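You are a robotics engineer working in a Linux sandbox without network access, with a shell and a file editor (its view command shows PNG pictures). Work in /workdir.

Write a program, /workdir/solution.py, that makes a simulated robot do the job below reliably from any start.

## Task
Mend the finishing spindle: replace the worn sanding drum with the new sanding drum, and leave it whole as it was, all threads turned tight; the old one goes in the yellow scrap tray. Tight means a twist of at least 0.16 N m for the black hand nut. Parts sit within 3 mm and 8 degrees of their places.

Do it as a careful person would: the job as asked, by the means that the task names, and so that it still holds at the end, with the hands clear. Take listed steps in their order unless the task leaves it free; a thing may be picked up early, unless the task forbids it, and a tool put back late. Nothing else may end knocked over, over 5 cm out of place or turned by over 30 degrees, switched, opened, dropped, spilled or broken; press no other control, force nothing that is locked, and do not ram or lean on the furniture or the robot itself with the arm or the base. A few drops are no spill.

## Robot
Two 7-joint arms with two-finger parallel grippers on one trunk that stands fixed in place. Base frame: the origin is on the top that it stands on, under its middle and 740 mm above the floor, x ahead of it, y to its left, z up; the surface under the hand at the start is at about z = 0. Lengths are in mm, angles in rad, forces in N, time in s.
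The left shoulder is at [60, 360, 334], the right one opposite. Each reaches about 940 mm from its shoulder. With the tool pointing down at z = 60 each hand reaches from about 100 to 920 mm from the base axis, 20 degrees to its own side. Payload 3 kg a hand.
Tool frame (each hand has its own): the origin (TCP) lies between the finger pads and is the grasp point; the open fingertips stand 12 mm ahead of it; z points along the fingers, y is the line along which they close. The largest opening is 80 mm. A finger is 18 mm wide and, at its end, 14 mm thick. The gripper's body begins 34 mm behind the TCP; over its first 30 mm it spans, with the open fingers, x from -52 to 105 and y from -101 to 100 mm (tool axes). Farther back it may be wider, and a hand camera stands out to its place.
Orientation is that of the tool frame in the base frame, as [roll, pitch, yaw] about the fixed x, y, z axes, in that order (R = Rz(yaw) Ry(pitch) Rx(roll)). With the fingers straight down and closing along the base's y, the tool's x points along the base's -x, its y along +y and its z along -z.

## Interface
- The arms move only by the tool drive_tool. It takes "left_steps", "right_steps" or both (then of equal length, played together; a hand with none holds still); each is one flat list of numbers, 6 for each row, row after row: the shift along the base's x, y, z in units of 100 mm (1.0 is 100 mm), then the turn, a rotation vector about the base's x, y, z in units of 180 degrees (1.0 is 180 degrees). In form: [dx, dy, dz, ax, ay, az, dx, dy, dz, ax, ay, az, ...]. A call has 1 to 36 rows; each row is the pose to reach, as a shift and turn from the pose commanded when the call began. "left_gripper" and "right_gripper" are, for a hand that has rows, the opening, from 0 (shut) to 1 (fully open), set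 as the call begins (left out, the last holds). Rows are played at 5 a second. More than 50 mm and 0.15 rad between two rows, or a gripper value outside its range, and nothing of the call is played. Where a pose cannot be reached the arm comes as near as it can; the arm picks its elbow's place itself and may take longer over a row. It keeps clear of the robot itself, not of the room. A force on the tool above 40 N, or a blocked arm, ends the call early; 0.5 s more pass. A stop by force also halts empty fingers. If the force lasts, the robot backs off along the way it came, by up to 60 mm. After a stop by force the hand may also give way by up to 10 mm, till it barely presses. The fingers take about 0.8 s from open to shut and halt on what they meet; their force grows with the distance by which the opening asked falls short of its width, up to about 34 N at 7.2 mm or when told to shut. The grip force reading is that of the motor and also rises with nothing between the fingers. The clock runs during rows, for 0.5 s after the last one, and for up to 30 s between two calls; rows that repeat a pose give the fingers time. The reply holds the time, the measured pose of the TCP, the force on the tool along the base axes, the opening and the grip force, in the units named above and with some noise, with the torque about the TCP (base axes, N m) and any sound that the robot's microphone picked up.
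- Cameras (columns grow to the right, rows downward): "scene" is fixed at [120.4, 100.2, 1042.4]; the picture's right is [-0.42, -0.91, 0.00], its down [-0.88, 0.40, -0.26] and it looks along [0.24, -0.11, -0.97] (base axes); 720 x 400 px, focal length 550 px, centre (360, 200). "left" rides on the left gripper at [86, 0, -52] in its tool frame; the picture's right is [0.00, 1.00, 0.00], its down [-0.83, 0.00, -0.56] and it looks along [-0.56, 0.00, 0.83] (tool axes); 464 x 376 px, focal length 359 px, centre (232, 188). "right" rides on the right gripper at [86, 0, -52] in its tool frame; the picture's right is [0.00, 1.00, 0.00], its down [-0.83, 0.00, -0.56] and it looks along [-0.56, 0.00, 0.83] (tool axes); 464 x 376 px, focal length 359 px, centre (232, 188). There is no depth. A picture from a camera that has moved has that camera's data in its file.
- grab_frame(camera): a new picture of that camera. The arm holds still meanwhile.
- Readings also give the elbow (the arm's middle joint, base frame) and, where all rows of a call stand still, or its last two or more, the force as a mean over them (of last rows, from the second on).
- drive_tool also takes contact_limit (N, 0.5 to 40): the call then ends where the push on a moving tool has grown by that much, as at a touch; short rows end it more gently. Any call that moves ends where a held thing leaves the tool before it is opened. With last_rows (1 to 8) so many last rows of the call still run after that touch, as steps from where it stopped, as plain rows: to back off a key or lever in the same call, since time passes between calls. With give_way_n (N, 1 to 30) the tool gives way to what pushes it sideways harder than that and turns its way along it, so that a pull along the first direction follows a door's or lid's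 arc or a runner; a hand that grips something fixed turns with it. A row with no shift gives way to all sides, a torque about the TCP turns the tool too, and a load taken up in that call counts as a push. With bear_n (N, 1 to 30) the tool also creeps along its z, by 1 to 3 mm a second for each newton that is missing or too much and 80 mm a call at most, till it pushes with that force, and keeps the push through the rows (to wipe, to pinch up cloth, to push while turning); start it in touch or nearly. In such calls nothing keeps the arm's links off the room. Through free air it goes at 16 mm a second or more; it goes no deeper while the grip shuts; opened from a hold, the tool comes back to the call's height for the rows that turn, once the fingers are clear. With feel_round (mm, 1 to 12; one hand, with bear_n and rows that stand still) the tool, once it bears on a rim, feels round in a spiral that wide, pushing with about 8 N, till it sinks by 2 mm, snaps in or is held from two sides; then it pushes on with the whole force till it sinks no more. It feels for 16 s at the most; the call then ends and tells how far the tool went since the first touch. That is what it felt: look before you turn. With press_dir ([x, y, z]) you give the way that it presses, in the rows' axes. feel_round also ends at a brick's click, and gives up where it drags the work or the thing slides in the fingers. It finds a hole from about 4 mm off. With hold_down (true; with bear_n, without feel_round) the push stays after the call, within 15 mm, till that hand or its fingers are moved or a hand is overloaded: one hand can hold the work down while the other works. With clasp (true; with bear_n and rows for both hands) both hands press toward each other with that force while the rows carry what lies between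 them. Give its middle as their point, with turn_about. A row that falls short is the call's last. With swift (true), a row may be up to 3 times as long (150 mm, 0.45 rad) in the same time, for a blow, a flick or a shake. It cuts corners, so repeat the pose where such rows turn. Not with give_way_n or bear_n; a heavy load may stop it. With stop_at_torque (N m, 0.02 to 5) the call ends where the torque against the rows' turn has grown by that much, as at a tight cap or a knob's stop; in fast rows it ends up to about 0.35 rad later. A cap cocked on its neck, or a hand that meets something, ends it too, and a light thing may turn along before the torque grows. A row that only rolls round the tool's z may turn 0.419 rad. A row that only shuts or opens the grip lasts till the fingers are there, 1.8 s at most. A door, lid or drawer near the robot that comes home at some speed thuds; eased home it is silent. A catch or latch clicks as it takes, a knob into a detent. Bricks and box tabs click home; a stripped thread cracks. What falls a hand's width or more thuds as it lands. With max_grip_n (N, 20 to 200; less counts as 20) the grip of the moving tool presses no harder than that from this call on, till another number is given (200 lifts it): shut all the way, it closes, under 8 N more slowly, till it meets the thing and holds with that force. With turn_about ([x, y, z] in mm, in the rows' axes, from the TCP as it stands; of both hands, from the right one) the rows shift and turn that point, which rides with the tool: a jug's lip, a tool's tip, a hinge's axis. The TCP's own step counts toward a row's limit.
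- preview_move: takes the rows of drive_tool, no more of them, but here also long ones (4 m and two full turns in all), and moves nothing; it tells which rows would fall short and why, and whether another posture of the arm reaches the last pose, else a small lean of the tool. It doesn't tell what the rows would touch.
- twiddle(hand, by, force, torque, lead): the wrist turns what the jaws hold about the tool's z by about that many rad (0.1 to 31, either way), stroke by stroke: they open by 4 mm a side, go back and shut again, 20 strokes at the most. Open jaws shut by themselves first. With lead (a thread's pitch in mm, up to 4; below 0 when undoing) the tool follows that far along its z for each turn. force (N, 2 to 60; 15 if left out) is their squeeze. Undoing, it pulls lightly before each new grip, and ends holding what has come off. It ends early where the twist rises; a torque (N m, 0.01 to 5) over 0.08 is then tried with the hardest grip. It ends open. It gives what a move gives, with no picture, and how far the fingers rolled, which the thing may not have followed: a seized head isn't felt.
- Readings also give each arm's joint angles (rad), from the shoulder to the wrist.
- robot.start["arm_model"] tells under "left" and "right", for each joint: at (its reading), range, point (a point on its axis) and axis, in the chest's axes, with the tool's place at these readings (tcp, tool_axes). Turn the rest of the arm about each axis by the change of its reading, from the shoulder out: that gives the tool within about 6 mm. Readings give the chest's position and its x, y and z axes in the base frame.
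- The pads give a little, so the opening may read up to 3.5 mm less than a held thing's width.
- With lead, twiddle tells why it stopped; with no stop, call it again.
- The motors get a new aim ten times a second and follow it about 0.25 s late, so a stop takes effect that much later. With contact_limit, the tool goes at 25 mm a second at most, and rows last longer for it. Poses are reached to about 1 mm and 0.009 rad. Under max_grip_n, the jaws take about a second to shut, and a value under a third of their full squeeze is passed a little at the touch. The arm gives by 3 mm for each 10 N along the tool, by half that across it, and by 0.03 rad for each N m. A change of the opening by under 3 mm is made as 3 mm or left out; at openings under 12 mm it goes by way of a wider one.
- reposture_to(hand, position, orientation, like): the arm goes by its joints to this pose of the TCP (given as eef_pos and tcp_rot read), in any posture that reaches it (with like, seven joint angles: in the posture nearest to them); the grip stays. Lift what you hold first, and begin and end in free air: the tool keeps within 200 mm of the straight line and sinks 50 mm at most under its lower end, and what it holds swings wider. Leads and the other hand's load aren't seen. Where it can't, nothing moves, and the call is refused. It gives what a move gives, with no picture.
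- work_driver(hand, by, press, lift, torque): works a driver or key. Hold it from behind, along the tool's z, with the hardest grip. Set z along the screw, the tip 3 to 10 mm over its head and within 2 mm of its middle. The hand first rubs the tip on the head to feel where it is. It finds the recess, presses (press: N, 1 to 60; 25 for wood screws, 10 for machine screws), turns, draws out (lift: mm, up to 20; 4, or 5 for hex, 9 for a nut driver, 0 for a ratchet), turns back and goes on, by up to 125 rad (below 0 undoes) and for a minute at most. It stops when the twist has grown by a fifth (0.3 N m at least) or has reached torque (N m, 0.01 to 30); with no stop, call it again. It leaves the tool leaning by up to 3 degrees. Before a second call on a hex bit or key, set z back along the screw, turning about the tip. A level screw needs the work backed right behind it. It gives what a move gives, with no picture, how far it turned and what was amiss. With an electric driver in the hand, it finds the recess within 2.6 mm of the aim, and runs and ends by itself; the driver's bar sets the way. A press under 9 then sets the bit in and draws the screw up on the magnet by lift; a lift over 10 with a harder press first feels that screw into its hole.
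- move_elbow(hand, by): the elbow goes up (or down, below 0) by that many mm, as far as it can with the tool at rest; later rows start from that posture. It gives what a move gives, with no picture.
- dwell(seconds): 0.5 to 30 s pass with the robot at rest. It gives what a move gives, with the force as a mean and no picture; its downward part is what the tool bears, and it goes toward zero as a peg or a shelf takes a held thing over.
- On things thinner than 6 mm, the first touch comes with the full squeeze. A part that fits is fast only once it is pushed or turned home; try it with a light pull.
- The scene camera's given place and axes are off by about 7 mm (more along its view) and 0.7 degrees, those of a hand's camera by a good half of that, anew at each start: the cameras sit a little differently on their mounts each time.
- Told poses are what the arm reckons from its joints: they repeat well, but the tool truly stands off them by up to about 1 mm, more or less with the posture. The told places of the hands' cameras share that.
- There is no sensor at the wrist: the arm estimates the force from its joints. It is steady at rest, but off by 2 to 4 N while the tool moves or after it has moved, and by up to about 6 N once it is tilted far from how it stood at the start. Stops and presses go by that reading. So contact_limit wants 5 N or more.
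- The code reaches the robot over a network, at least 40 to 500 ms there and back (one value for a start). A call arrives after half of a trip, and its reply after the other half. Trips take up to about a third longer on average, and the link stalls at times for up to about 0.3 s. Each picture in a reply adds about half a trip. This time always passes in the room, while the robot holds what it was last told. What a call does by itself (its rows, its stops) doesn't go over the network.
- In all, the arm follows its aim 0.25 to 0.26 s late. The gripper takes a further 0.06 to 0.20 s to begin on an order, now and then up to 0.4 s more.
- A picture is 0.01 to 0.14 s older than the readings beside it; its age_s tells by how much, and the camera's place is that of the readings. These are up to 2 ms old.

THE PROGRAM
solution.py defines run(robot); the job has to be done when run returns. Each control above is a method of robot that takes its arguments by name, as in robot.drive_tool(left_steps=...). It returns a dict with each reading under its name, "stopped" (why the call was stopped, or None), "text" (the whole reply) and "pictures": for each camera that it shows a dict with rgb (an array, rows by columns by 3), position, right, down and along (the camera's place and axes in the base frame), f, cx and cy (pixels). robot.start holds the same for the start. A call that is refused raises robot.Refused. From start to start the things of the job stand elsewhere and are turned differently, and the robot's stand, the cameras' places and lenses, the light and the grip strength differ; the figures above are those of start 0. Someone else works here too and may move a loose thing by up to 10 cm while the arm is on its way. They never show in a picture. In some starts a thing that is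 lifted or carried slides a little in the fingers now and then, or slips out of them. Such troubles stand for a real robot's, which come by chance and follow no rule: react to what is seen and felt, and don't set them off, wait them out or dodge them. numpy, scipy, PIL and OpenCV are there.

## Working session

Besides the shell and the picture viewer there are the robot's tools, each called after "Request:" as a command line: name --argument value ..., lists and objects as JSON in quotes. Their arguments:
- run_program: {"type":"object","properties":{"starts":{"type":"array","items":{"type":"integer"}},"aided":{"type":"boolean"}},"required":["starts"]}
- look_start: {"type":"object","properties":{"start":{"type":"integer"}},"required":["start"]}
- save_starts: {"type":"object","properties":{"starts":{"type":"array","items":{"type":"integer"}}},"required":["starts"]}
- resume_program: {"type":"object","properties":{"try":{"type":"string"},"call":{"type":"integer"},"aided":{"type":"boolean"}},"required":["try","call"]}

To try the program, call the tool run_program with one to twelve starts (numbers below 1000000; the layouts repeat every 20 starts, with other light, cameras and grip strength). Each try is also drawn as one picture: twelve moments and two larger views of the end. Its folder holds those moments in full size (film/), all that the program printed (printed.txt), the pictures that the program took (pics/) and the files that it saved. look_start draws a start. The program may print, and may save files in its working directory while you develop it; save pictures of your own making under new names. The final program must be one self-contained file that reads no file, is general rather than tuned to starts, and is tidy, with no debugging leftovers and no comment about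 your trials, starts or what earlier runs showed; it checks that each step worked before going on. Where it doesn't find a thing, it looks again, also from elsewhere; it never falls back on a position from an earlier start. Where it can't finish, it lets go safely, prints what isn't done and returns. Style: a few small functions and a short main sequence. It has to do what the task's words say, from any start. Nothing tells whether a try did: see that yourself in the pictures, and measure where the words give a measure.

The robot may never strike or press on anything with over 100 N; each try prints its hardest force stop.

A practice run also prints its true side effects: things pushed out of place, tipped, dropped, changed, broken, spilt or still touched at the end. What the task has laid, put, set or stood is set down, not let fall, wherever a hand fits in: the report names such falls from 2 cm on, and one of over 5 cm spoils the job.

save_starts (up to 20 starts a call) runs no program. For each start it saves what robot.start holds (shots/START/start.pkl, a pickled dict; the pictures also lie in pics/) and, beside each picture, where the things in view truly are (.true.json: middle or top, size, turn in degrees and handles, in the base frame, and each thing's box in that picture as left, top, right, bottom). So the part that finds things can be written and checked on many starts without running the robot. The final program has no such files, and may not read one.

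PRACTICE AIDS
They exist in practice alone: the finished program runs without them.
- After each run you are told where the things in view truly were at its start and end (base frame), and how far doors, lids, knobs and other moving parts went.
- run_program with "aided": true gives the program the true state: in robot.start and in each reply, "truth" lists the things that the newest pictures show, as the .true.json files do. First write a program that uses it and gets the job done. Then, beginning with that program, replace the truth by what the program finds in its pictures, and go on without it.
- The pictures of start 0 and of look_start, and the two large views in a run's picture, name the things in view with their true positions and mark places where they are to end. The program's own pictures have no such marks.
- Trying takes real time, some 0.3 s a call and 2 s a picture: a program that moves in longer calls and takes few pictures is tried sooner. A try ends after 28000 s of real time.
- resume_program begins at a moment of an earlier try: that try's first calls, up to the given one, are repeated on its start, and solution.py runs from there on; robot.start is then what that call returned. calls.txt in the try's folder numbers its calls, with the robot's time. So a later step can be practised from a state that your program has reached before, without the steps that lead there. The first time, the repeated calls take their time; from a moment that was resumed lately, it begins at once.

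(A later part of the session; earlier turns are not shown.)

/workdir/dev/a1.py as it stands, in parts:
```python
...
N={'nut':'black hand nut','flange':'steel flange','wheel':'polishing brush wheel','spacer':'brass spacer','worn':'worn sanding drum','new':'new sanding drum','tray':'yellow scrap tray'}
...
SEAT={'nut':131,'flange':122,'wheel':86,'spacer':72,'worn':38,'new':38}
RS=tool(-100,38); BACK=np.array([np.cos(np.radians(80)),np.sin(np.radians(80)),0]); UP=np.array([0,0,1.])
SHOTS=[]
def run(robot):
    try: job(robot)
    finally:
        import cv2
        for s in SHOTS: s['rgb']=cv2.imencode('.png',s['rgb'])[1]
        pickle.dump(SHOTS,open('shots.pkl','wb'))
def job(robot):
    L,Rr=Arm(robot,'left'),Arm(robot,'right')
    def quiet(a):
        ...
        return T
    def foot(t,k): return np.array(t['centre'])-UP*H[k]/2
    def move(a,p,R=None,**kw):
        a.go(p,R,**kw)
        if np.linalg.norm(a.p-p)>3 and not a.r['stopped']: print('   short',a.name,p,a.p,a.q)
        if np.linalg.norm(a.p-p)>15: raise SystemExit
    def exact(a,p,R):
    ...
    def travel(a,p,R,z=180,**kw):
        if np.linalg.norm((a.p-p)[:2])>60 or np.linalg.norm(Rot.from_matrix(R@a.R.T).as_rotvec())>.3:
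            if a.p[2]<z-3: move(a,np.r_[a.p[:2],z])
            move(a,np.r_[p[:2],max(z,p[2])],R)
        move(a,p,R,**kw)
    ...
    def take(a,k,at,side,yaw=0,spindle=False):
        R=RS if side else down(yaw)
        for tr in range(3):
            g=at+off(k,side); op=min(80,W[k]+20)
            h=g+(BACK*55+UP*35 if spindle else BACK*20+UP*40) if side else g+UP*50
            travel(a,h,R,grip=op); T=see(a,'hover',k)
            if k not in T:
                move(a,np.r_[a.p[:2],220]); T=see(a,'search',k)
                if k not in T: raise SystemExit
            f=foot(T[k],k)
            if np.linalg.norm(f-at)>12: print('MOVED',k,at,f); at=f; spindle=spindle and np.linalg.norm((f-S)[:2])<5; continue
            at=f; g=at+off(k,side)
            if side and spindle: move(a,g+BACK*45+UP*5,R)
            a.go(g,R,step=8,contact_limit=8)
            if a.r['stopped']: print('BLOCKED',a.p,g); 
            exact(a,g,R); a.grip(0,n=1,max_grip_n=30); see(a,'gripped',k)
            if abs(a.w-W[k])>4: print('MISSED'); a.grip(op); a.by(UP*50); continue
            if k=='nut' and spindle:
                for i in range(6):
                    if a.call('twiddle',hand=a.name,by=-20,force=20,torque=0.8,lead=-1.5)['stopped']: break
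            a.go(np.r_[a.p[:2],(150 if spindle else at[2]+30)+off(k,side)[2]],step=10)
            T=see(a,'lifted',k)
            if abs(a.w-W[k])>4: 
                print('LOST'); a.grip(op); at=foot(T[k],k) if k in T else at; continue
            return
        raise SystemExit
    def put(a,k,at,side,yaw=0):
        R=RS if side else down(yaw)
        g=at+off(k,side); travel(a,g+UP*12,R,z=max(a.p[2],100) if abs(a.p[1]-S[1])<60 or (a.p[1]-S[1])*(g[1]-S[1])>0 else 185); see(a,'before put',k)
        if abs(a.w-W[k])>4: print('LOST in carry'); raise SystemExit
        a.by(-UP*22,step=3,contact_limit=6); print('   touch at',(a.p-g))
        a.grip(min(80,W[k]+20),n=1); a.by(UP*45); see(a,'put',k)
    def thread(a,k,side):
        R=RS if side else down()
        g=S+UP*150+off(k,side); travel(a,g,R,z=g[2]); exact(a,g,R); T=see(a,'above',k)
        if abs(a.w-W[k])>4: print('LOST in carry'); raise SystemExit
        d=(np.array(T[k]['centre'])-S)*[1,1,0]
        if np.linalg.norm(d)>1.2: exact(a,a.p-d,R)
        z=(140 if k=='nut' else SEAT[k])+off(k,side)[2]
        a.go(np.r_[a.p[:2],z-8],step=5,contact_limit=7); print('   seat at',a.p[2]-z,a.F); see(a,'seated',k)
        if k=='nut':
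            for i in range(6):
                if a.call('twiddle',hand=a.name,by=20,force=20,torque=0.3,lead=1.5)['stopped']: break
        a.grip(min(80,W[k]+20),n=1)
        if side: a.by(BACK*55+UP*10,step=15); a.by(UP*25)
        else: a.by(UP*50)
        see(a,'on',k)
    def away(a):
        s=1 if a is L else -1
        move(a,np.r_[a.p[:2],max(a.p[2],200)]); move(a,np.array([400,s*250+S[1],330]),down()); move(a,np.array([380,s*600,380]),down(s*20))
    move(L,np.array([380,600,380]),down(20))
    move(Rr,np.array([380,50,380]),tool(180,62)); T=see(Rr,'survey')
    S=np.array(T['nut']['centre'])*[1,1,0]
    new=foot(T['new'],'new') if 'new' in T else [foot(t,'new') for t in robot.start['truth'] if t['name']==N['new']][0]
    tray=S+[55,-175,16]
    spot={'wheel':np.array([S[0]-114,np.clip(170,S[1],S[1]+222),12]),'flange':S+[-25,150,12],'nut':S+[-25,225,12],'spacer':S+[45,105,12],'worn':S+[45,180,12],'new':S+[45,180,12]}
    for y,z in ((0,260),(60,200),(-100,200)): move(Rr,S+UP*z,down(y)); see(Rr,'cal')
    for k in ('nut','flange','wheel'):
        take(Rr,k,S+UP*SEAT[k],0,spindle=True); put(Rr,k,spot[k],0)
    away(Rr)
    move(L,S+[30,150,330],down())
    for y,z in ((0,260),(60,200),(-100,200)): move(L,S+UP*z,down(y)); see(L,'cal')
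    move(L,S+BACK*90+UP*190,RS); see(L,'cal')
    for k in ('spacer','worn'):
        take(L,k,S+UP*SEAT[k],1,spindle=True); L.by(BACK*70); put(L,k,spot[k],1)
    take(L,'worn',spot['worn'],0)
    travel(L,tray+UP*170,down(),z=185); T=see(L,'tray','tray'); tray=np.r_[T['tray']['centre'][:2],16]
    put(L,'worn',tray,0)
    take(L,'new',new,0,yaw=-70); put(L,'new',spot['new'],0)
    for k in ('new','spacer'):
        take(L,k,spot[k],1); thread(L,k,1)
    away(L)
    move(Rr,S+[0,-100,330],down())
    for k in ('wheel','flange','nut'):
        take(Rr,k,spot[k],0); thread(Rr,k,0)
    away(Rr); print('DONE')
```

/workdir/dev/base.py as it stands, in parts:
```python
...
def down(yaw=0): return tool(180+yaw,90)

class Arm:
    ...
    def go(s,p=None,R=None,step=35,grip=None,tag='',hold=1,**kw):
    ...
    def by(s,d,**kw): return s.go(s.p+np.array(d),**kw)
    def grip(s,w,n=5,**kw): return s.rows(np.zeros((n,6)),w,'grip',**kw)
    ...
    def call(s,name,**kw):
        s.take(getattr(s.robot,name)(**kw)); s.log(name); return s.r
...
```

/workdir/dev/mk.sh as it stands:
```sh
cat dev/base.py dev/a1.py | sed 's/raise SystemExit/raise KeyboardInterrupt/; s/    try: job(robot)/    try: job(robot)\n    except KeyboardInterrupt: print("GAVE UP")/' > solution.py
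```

Request:
resume_program --try "014_start15" --call 147 --aided true

```text
start 15: the program ran to its end; ended at 806 s after 240 calls; force stops 0; side effects: spindle drum is still touched; picture: runs/019_start15/film.png
truly, at the start (base frame, mm): new sanding drum middle [183.0, -25.0, 29.0], turned 53.0 degrees; polishing brush wheel middle [320.0, 160.0, 104.0], turned -90.0 degrees; steel flange middle [320.0, 160.0, 126.0], turned -90.0 degrees; black hand nut middle [320.0, 160.0, 141.0], turned -90.0 degrees; worn sanding drum middle [320.0, 160.0, 55.0], turned -90.0 degrees; scrap tray top [375.0, -15.0, 16.0], turned -90.0 degrees; spindle leaflet middle [584.0, 169.0, 133.0], turned -92.0 degrees; yellow scrap tray middle [375.0, -15.0, 25.0], turned -90.0 degrees; blue work t-shirt middle [432.0, 643.0, 44.0], its own corners (two of the hem, then the upper outer ends) [[338.0, 635.0, 4.0], [443.0, 661.0, 2.0], [351.0, 514.0, 12.0], [363.0, 702.0, 1.0]], the middle of its top edge [542.0, 611.0, 4.0], 12% lying open; orange buffing cloth middle [436.0, -269.0, 15.0], its own corners [[385.0, -249.0, 1.0], [322.0, -302.0, 12.0], [536.0, -237.0, 1.0], [494.0, -168.0, 1.0]], 30% lying open; spindle stand middle [320.0, 160.0, 77.0], turned -90.0 degrees
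truly, at the end (base frame, mm): new sanding drum middle [366.0, 340.0, 29.0], turned 135.0 degrees; brass spacer middle [365.0, 264.0, 19.0], turned -89.0 degrees; polishing brush wheel middle [205.0, 171.0, 30.0], turned -90.0 degrees; steel flange middle [296.0, 310.0, 16.0], turned -90.0 degrees; black hand nut middle [295.0, 385.0, 22.0], turned 67.0 degrees; spindle stand middle [320.0, 160.0, 77.0], turned -90.0 degrees; spindle board middle [320.0, 160.0, 6.0], turned -90.0 degrees; spindle leaflet middle [584.0, 169.0, 133.0], turned -92.0 degrees; blue work t-shirt middle [432.0, 643.0, 44.0], its own corners (two of the hem, then the upper outer ends) [[338.0, 635.0, 4.0], [443.0, 661.0, 2.0], [351.0, 514.0, 12.0], [363.0, 702.0, 1.0]], the middle of its top edge [542.0, 611.0, 4.0], 12% lying open
0)]
open 454.6 [366.2 340.2  42.5] 74.5 [([366.0, 340.0, 29.0], 0)]
open 463.5 [365.7 340.1  42.4] 74.5 [([366.0, 340.0, 29.0], 0)]
open 472.5 [366.  340.   41.8] 74.5 [([366.0, 340.0, 29.0], 0)]
open 481.4 [365.7 339.7  42.3] 74.5 [([366.0, 340.0, 29.0], 0)]
open 490.7 [366.2 339.4  43.4] 74.5 [([366.0, 340.0, 29.0], 0)]
open 499.8 [366.6 339.9  42.2] 74.5 [([367.0, 340.0, 29.0], 0)]
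open 508.7 [365.1 340.   43. ] 75.6 [([365.0, 340.0, 29.0], 0)]
open 517.9 [366.3 339.8  42.7] 74.5 [([366.0, 340.0, 29.0], 0)]
open 527.1 [366.2 339.8  42.3] 75.6 [([366.0, 341.0, 29.0], 0)]
open 536.4 [365.5 339.5  42.2] 75.2 [([365.0, 340.0, 29.0], 0)]
open 545.4 [366.6 339.7  41.9] 75.2 [([367.0, 340.0, 29.0], 0)]
open 554.3 [365.9 339.6  42.7] 75.2 [([366.0, 340.0, 29.0], 0)]
open 563.4 [365.7 340.4  42.4] 75.2 [([366.0, 340.0, 29.0], 0)]
open 572.7 [366.1 339.5  42.3] 75.2 [([365.0, 340.0, 29.0], 0)]
open 581.9 [366.1 339.9  42.3] 75.2 [([367.0, 340.0, 29.0], 0)]
open 591.0 [366.2 339.5  42.2] 75.2 [([366.0, 339.0, 29.0], 0)]
open 600.3 [366.1 340.1  42.2] 74.9 [([366.0, 340.0, 29.0], 0)]
open 609.4 [365.7 339.5  42. ] 75.2 [([366.0, 339.0, 29.0], 0)]
open 618.4 [366.2 339.6  42.6] 74.9 [([366.0, 340.0, 29.0], 0)]
open 627.9 [366.  339.   42.6] 74.5 [([366.0, 340.0, 29.0], 0)]
open 637.0 [366.2 339.3  42.1] 75.2 [([367.0, 339.0, 29.0], 0)]
open 646.6 [365.8 340.2  42.6] 75.2 [([366.0, 340.0, 29.0], 0)]
open 655.7 [366.1 339.7  42.3] 75.2 [([366.0, 340.0, 29.0], 0)]
open 664.5 [365.2 339.5  42.3] 75.2 [([365.0, 339.0, 29.0], 0)]
open 674.0 [366.2 340.1  42.2] 75.2 [([366.0, 340.0, 29.0], 0)]
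open 683.0 [365.4 339.4  42.4] 75.2 [([365.0, 340.0, 29.0], 0)]
open 692.1 [365.6 340.3  43.3] 75.2 [([365.0, 340.0, 29.0], 0)]
open 701.4 [365.8 339.9  42.5] 75.2 [([366.0, 340.0, 29.0], 0)]
open 710.6 [366.  339.3  42.4] 75.2 [([366.0, 340.0, 29.0], 0)]
open 719.8 [365.7 339.4  42.6] 75.2 [([366.0, 339.0, 29.0], 0)]
open 728.9 [365.7 339.2  42.4] 75.2 [([365.0, 339.0, 29.0], 0)]
open 738.3 [365.5 339.6  42.2] 75.2 [([365.0, 340.0, 29.0], 0)]
open 747.6 [366.2 339.6  42. ] 75.2 [([366.0, 340.0, 29.0], 0)]
open 756.6 [365.3 340.4  43. ] 75.2 [([365.0, 341.0, 29.0], 0)]
open 765.8 [365.8 339.9  42.8] 75.2 [([366.0, 340.0, 29.0], 0)]
open 775.0 [365.8 339.8  42.4] 75.2 [([366.0, 340.0, 29.0], 0)]
open 783.9 [365.8 338.9  42.1] 75.2 [([365.0, 339.0, 29.0], 0)]
open 792.9 [366.  340.2  43.1] 75.2 [([366.0, 340.0, 29.0], 0)]
open 801.8 [365.9 339.3  43. ] 75.2 [([366.0, 339.0, 29.0], 0)]
```

```bash
cd /workdir; cat > dev/e9.py <<'EOF'
def run(robot):
    L=Arm(robot,'left'); L.log=lambda t:print(t,L.r['time'],L.p,L.F,L.w)
    def see(tag):
        r=robot.grab_frame(camera='left'); print(tag,[(t['name'],t['centre'],t['tilt']) for t in r['truth'] if 'new' in t['name'] or 'board' in t['name']])
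    L.grip(66,n=1); see('open'); see('open')
EOF
cat dev/base.py dev/e9.py > solution.py
```

```text
(no output)
```

Request:
resume_program --try "014_start15" --call 147 --aided true

```text
start 15: the program ran to its end; ended at 443 s after 3 calls; force stops 0; side effects: spindle base was pushed out of place; spindle flange was dropped, not set down; spindle brush was dropped, not set down; spindle spacer was dropped, not set down; picture: runs/020_start15/film.png
truly, at the start (base frame, mm): new sanding drum middle [183.0, -25.0, 29.0], turned 53.0 degrees; polishing brush wheel middle [320.0, 160.0, 104.0], turned -90.0 degrees; steel flange middle [320.0, 160.0, 126.0], turned -90.0 degrees; black hand nut middle [320.0, 160.0, 141.0], turned -90.0 degrees; worn sanding drum middle [320.0, 160.0, 55.0], turned -90.0 degrees; scrap tray top [375.0, -15.0, 16.0], turned -90.0 degrees; spindle leaflet middle [584.0, 169.0, 133.0], turned -92.0 degrees; yellow scrap tray middle [375.0, -15.0, 25.0], turned -90.0 degrees; blue work t-shirt middle [432.0, 643.0, 44.0], its own corners (two of the hem, then the upper outer ends) [[338.0, 635.0, 4.0], [443.0, 661.0, 2.0], [351.0, 514.0, 12.0], [363.0, 702.0, 1.0]], the middle of its top edge [542.0, 611.0, 4.0], 12% lying open; orange buffing cloth middle [436.0, -269.0, 15.0], its own corners [[385.0, -249.0, 1.0], [322.0, -302.0, 12.0], [536.0, -237.0, 1.0], [494.0, -168.0, 1.0]], 30% lying open; spindle stand middle [320.0, 160.0, 77.0], turned -90.0 degrees
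truly, at the end (base frame, mm): new sanding drum middle [448.0, 291.0, 20.0], turned 109.0 degrees; brass spacer middle [278.0, 257.0, 40.0], turned 120.0 degrees; polishing brush wheel middle [251.0, 205.0, 219.0], turned -46.0 degrees; steel flange middle [180.0, 303.0, 30.0], turned 171.0 degrees; black hand nut middle [416.0, 528.0, 34.0], turned -126.0 degrees; worn sanding drum middle [213.0, 16.0, 392.0], turned -96.0 degrees; spindle stand middle [230.0, 198.0, 119.0], turned -160.0 degrees; spindle leaflet middle [595.0, 128.0, 133.0], turned -90.0 degrees; spindle board middle [355.0, 86.0, 26.0], turned -83.0 degrees; blue work t-shirt middle [432.0, 643.0, 43.0], its own corners (two of the hem, then the upper outer ends) [[338.0, 635.0, 4.0], [443.0, 662.0, 2.0], [356.0, 509.0, 11.0], [363.0, 702.0, 1.0]], the middle of its top edge [542.0, 611.0, 4.0], 12% lying open
grip 441.4 [365.7 339.6  42. ] [-1.1 -0.3  1. ] 65.8
open [('new sanding drum', [364.0, 340.0, 25.0], 0), ('spindle board', [320.0, 160.0, 6.0], 0)]
open [('new sanding drum', [364.0, 340.0, 12.0], 0), ('spindle board', [320.0, 160.0, 6.0], 0)]
```

```bash
cd /workdir; cat dev/show.py; python3 dev/show.py 014_start14 | cut -c1-2500
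```

```text
import sys,pickle,cv2,numpy as np
def load(run):
    S=pickle.load(open(f'/workdir/runs/{run}/shots.pkl','rb'))
    for s in S: s['rgb']=cv2.imdecode(s['rgb'],1)
    return S
def sheet(ims,out,cols=4):
    h,w=ims[0].shape[:2]
    W=np.zeros((h*((len(ims)+cols-1)//cols),w*cols,3),np.uint8)
    for k,i in enumerate(ims): W[(k//cols)*h:(k//cols+1)*h,(k%cols)*w:(k%cols+1)*w]=i[:h,:w]
    cv2.imwrite(out,W[...,::-1])
if __name__=='__main__':
    S=load(sys.argv[1])
    if len(sys.argv)==2:
        print([(i,s['tag'],s.get('part')) for i,s in enumerate(S)])
    else:
        ims=[]
        for i in map(int,sys.argv[2:]):
            im=S[i]['rgb'].copy(); cv2.putText(im,f"{i} {S[i]['tag']} {S[i].get('part')}",(3,14),0,.5,(0,255,255)); ims.append(im)
            for t in S[i].get('truth',[]):
                if any(n in t['name'] for n in ('new','board')): print(i,t['name'],t['centre'],t['tilt'],t['foot_top_z'])
        sheet(ims,'/workdir/tmp/m.png')
[(0, 'survey', None), (1, 'cal', None), (2, 'cal', None), (3, 'cal', None), (4, 'hover', 'nut'), (5, 'gripped', 'nut'), (6, 'lifted', 'nut'), (7, 'before put', 'nut'), (8, 'put', 'nut'), (9, 'hover', 'flange'), (10, 'gripped', 'flange'), (11, 'lifted', 'flange'), (12, 'before put', 'flange'), (13, 'put', 'flange'), (14, 'hover', 'wheel'), (15, 'gripped', 'wheel'), (16, 'lifted', 'wheel'), (17, 'before put', 'wheel'), (18, 'put', 'wheel'), (19, 'cal', None), (20, 'cal', None), (21, 'cal', None), (22, 'cal', None), (23, 'hover', 'spacer'), (24, 'gripped', 'spacer'), (25, 'lifted', 'spacer'), (26, 'before put', 'spacer'), (27, 'put', 'spacer'), (28, 'hover', 'worn'), (29, 'gripped', 'worn'), (30, 'lifted', 'worn'), (31, 'before put', 'worn'), (32, 'put', 'worn'), (33, 'hover', 'worn'), (34, 'gripped', 'worn'), (35, 'lifted',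 'worn'), (36, 'tray', 'tray'), (37, 'before put', 'worn'), (38, 'put', 'worn'), (39, 'hover', 'new'), (40, 'gripped', 'new'), (41, 'lifted', 'new'), (42, 'before put', 'new'), (43, 'put', 'new'), (44, 'hover', 'new'), (45, 'gripped', 'new'), (46, 'lifted', 'new'), (47, 'above', 'new'), (48, 'seated', 'new'), (49, 'on', 'new'), (50, 'hover', 'spacer'), (51, 'gripped', 'spacer'), (52, 'lifted', 'spacer'), (53, 'above', 'spacer'), (54, 'seated', 'spacer'), (55, 'on', 'spacer'), (56, 'hover', 'wheel'), (57, 'gripped', 'wheel'), (58, 'lifted', 'wheel'), (59, 'above', 'wheel'), (60, 'seated', 'wheel'), (61, 'on', 'wheel'), (62, 'hover', 'flange'), (63, 'gripped', 'flange'), (64, 'lifted', 'flange'), (65, 'above', 'flange'), (66, 'seated', 'flange'), (67, 'on', 'flange'), (68, 'hover', 'nut'), (69, 'gripped', 'nut'), (70, 'lifted', 'nut'), (71, 'above', 'nut'), (72, 'seated', 'nut'), (73, 'on', 'nut')]
```

```bash
cd /workdir; python3 dev/show.py 014_start14 0 1 2 4 6 8 9 11 14 16 19 22 23 25 28 30 >/dev/null; cp tmp/m.png tmp/m1.png; python3 dev/show.py 014_start14 33 36 39 41 44 47 49 50 53 55 56 59 62 65 68 71 > /dev/null
```

```text
(no output)
```

View /workdir/tmp/m1.png

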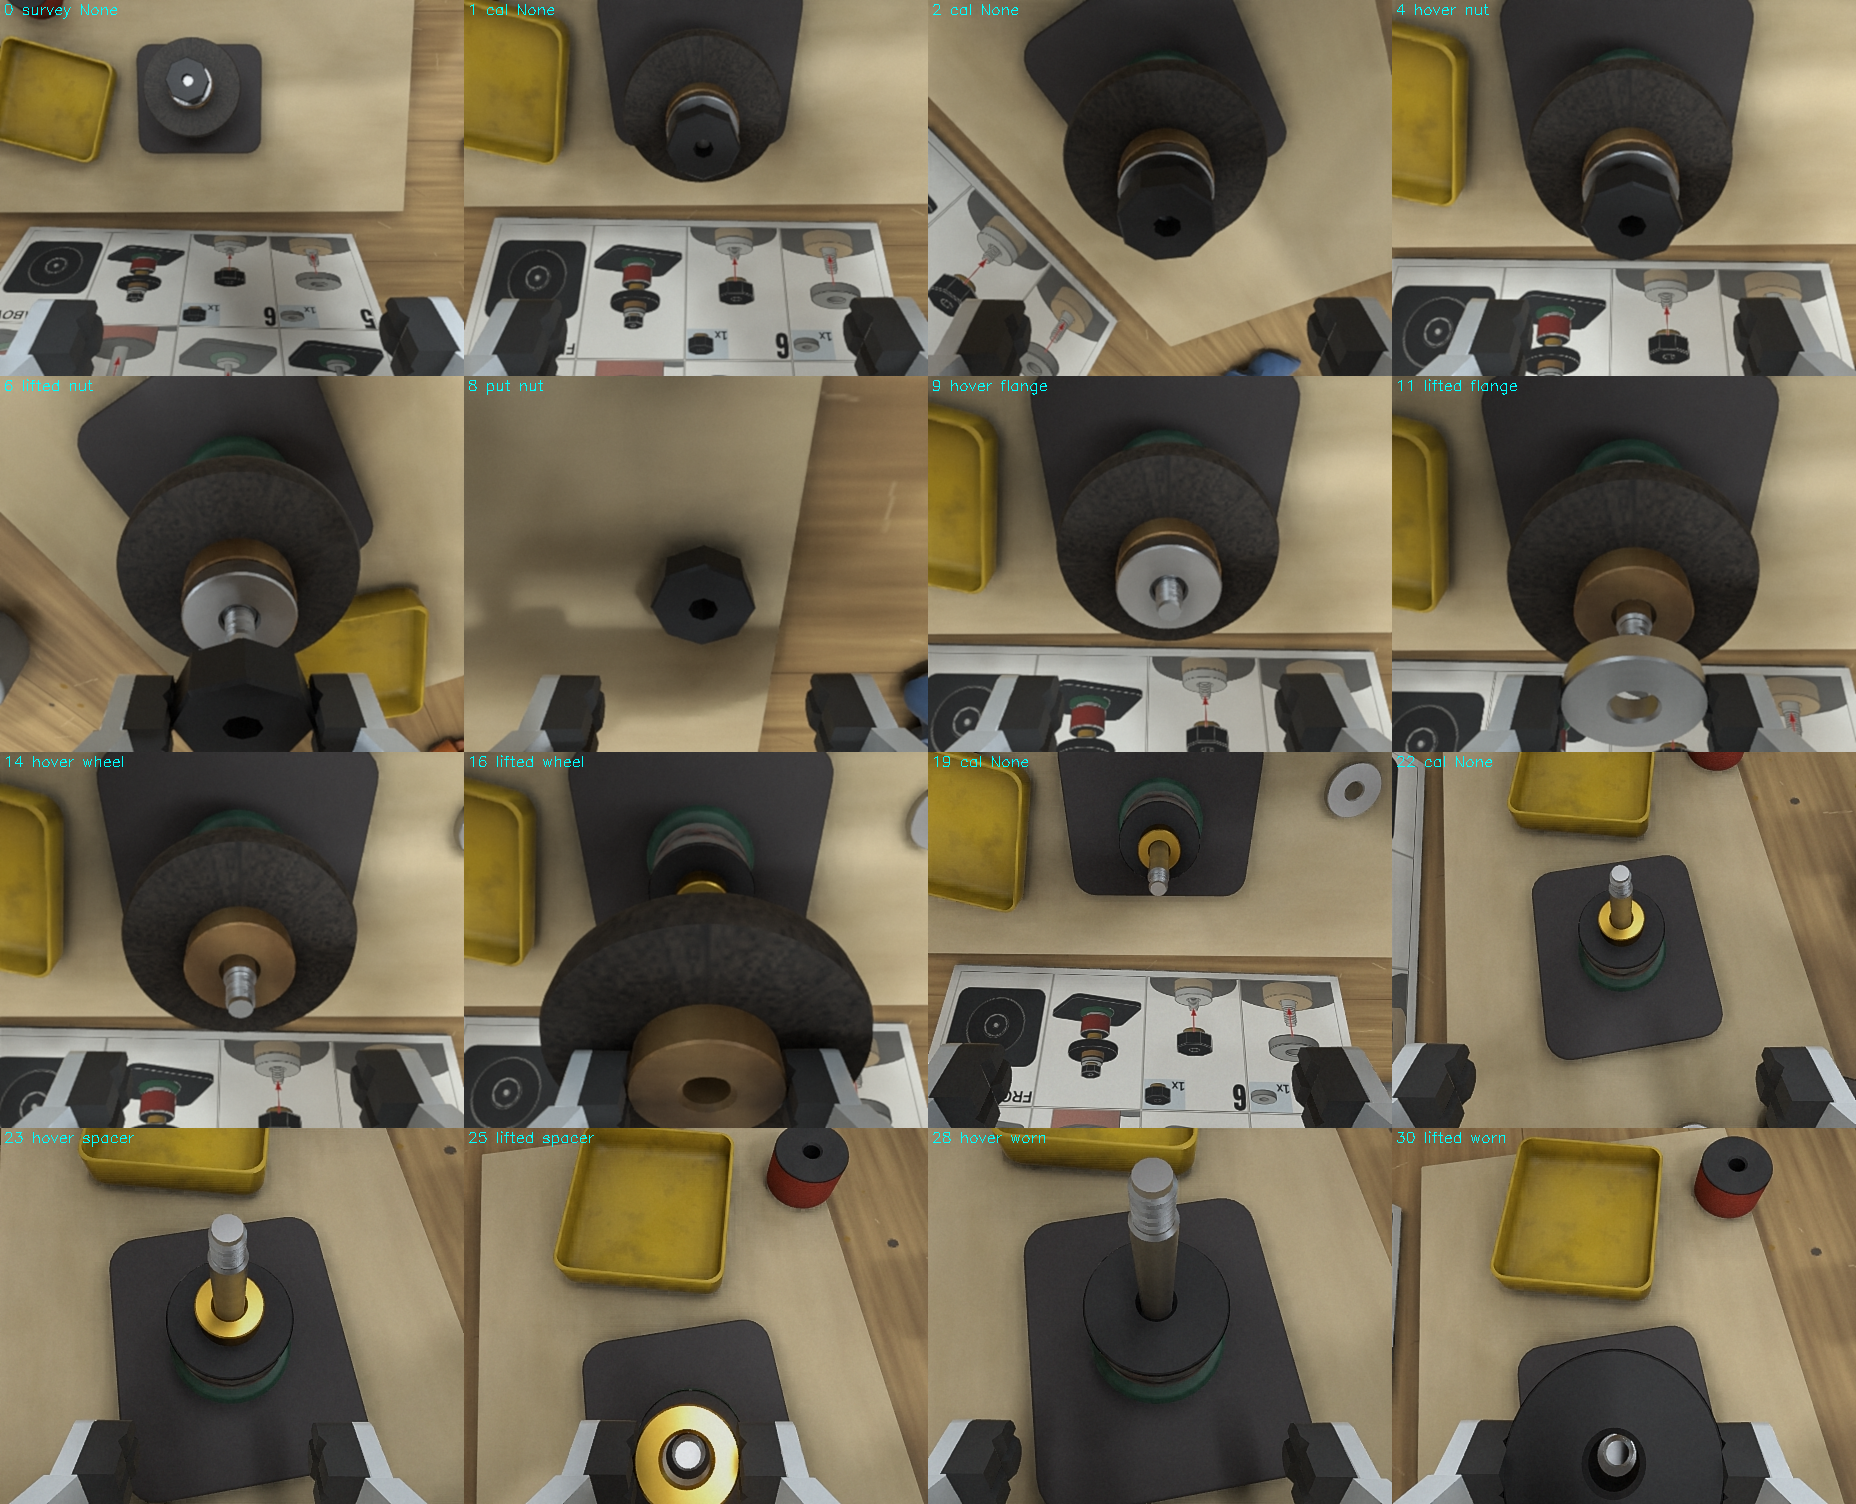

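View /workdir/tmp/m.png

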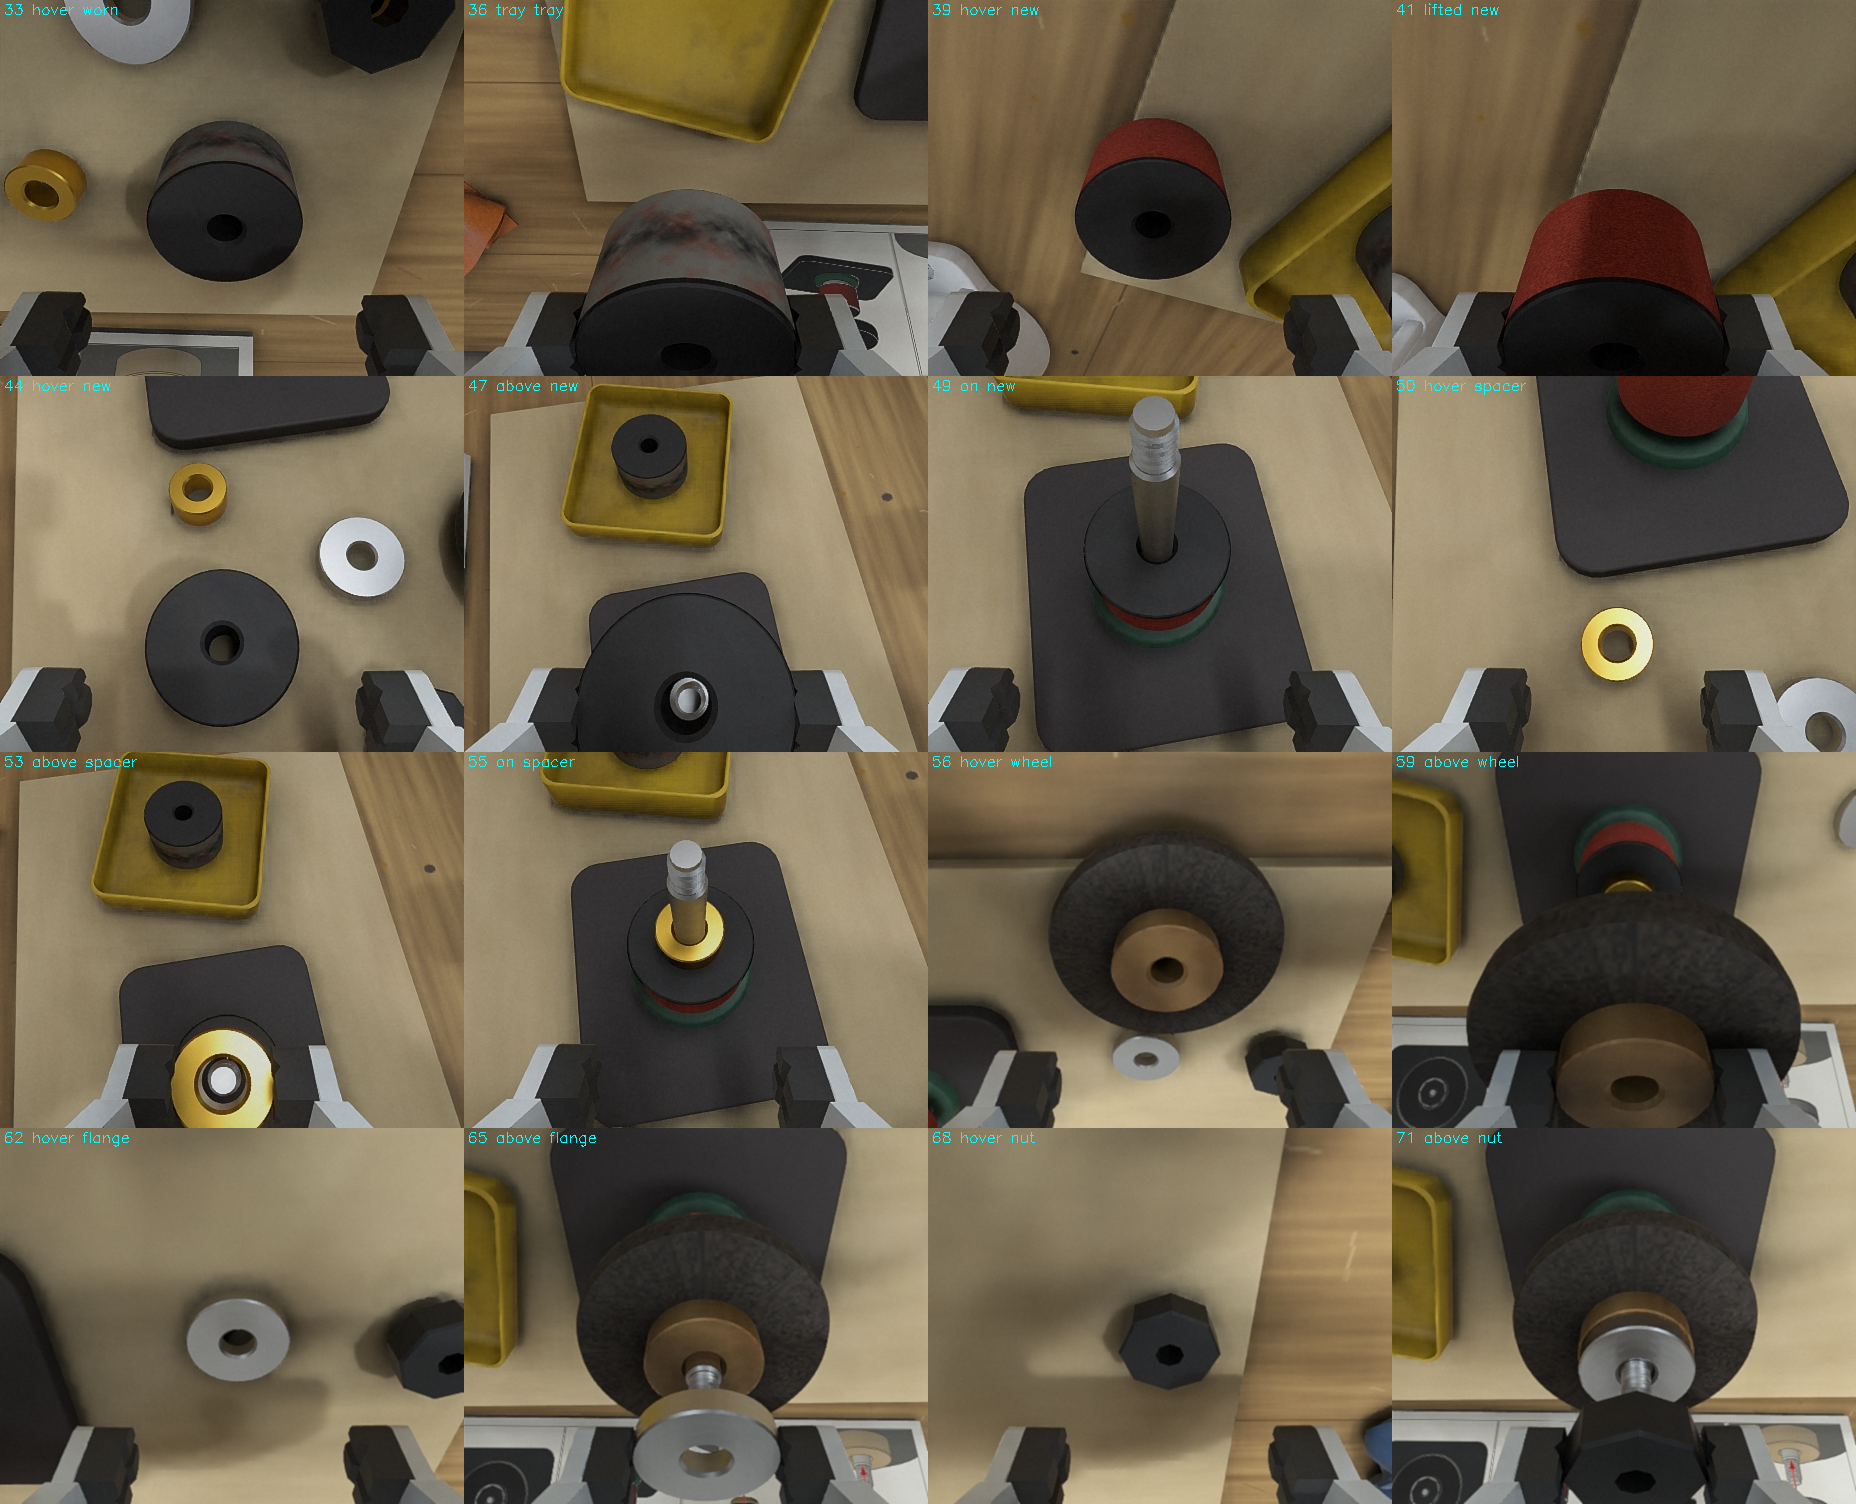

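```bash
cd /workdir; python3 - <<'EOF'
s=open('dev/a1.py').read()
s=s.replace("SHOTS=[]\n","SHOTS=[]; LOG=[]; say=print\ndef print(*a): LOG.append(' '.join(str(x) for x in a))\n")
s=s.replace("""    try: job(robot)
    finally:
""","""    try: job(robot)
    except SystemExit: print('GAVE UP')
    finally:
        open('log.txt','w').write('\\n'.join(LOG)+'\\n'); say([l[:40] for l in LOG if l[:3].isupper() and l[:3].isalpha()][:8])
""")
s=s.replace("""    def foot(t,k)""","""    def scene(tag):
        r=robot.grab_frame(camera='scene'); c=dict(r['pictures']['scene']); c.update(tag=tag,part=None,arm='scene',truth=r['truth']); SHOTS.append(c)
        T={k:t for t in r['truth'] for k in N if N[k]==t['name']}
        print('  scene',tag,{k:(t['centre'],t['tilt']) for k,t in T.items()}); return T
    def lost(a,k):
        print('LOST',k,a.p,a.w); a.grip(80); a.go(np.r_[a.p[:2],330],down()); a.call('dwell',seconds=2); T=see(a,'lost',k); T.update(scene('lost'))
        if k not in T or 25<T[k]['tilt']<155 or T[k]['centre'][2]>45: raise SystemExit
        return foot(T[k],k)
    class Lost(Exception): pass
    def carry(a,k,at,side,do,yaw=0,spindle=False):
        for i in range(3):
            try: take(a,k,at,side,yaw,spindle); do(); return
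            except Lost: at=lost(a,k); spindle=False
    def foot(t,k)""")
s=s.replace("""        a.go(p,R,**kw)
        if np.linalg.norm(a.p-p)>3""","""        a.go(p,R,**kw)
        if a.w<10 or 'left' in str(a.r['stopped']).replace('left hand',''): raise Lost
        if np.linalg.norm(a.p-p)>3""")
s=s.replace("if a.r['stopped']: print('BLOCKED',a.p,g); \n","if a.r['stopped']:\n                print('BLOCKED',k,a.p,g); a.by(UP*30); continue\n")
s=s.replace("""                print('LOST'); a.grip(op); at=foot(T[k],k) if k in T else at; continue""","                raise Lost")
s=s.replace("print('LOST in carry'); raise SystemExit","raise Lost")
s=s.replace("""        a.by(-UP*22,step=3,contact_limit=6); print('   touch at',(a.p-g))
""","""        a.by(-UP*22,step=3,contact_limit=6); print('   touch at',(a.p-g))
        if a.w<10: raise Lost
""")
s=s.replace("""        a.go(np.r_[a.p[:2],z-8],step=5,contact_limit=7); print('   seat at',a.p[2]-z,a.F); see(a,'seated',k)
""","""        xy=a.p[:2].copy()
        for i in range(5):
            F0=a.F; a.go(np.r_[xy,z-8],R,step=5,contact_limit=7); print('   seat at',a.p[2]-z,a.p[:2]-xy,F0,a.F); see(a,'seated',k)
            if a.w<10: raise Lost
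            if a.p[2]-z<3: break
            print('STUCK',k)
        else: raise SystemExit
""")
i=s.index("    for k in ('nut','flange','wheel'):\n        take(Rr")
s=s[:i]+"""    for k in ('nut','flange','wheel'):
        carry(Rr,k,S+UP*SEAT[k],0,lambda:put(Rr,k,spot[k],0),spindle=True)
    away(Rr); scene('mid')
    move(L,S+[30,150,330],down())
    for y,z in ((0,260),(60,200),(-100,200)): move(L,S+UP*z,down(y)); see(L,'cal')
    move(L,S+BACK*90+UP*190,RS); see(L,'cal')
    for k in ('spacer','worn'):
        carry(L,k,S+UP*SEAT[k],1,lambda:(move(L,L.p+BACK*70),put(L,k,spot[k],1)),spindle=True)
    def scrap():
        travel(L,tray+UP*170+[35,0,0],down(),z=185); T=see(L,'tray','tray'); put(L,'worn',np.r_[T['tray']['centre'][:2],16],0)
    carry(L,'worn',spot['worn'],0,scrap)
    carry(L,'new',new,0,lambda:put(L,'new',spot['new'],0),yaw=-70)
    for k in ('new','spacer'):
        carry(L,k,spot[k],1,lambda:thread(L,k,1))
    away(L); scene('mid')
    move(Rr,S+[0,-100,330],down())
    for k in ('wheel','flange','nut'):
        carry(Rr,k,spot[k],0,lambda:thread(Rr,k,0))
    away(Rr); scene('end'); print('DONE')
"""
s=s.replace("""    S=np.array(T['nut']['centre'])*[1,1,0]
""","""    S=np.array(T['nut']['centre'])*[1,1,0]
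    move(Rr,S+[60,-150,330],down()); see(Rr,'survey2')
""")
open('dev/a2.py','w').write(s)
EOF
cat dev/base.py dev/a2.py > solution.py; python3 -c "import ast;ast.parse(open('solution.py').read())"
```

```text
(no output)
```

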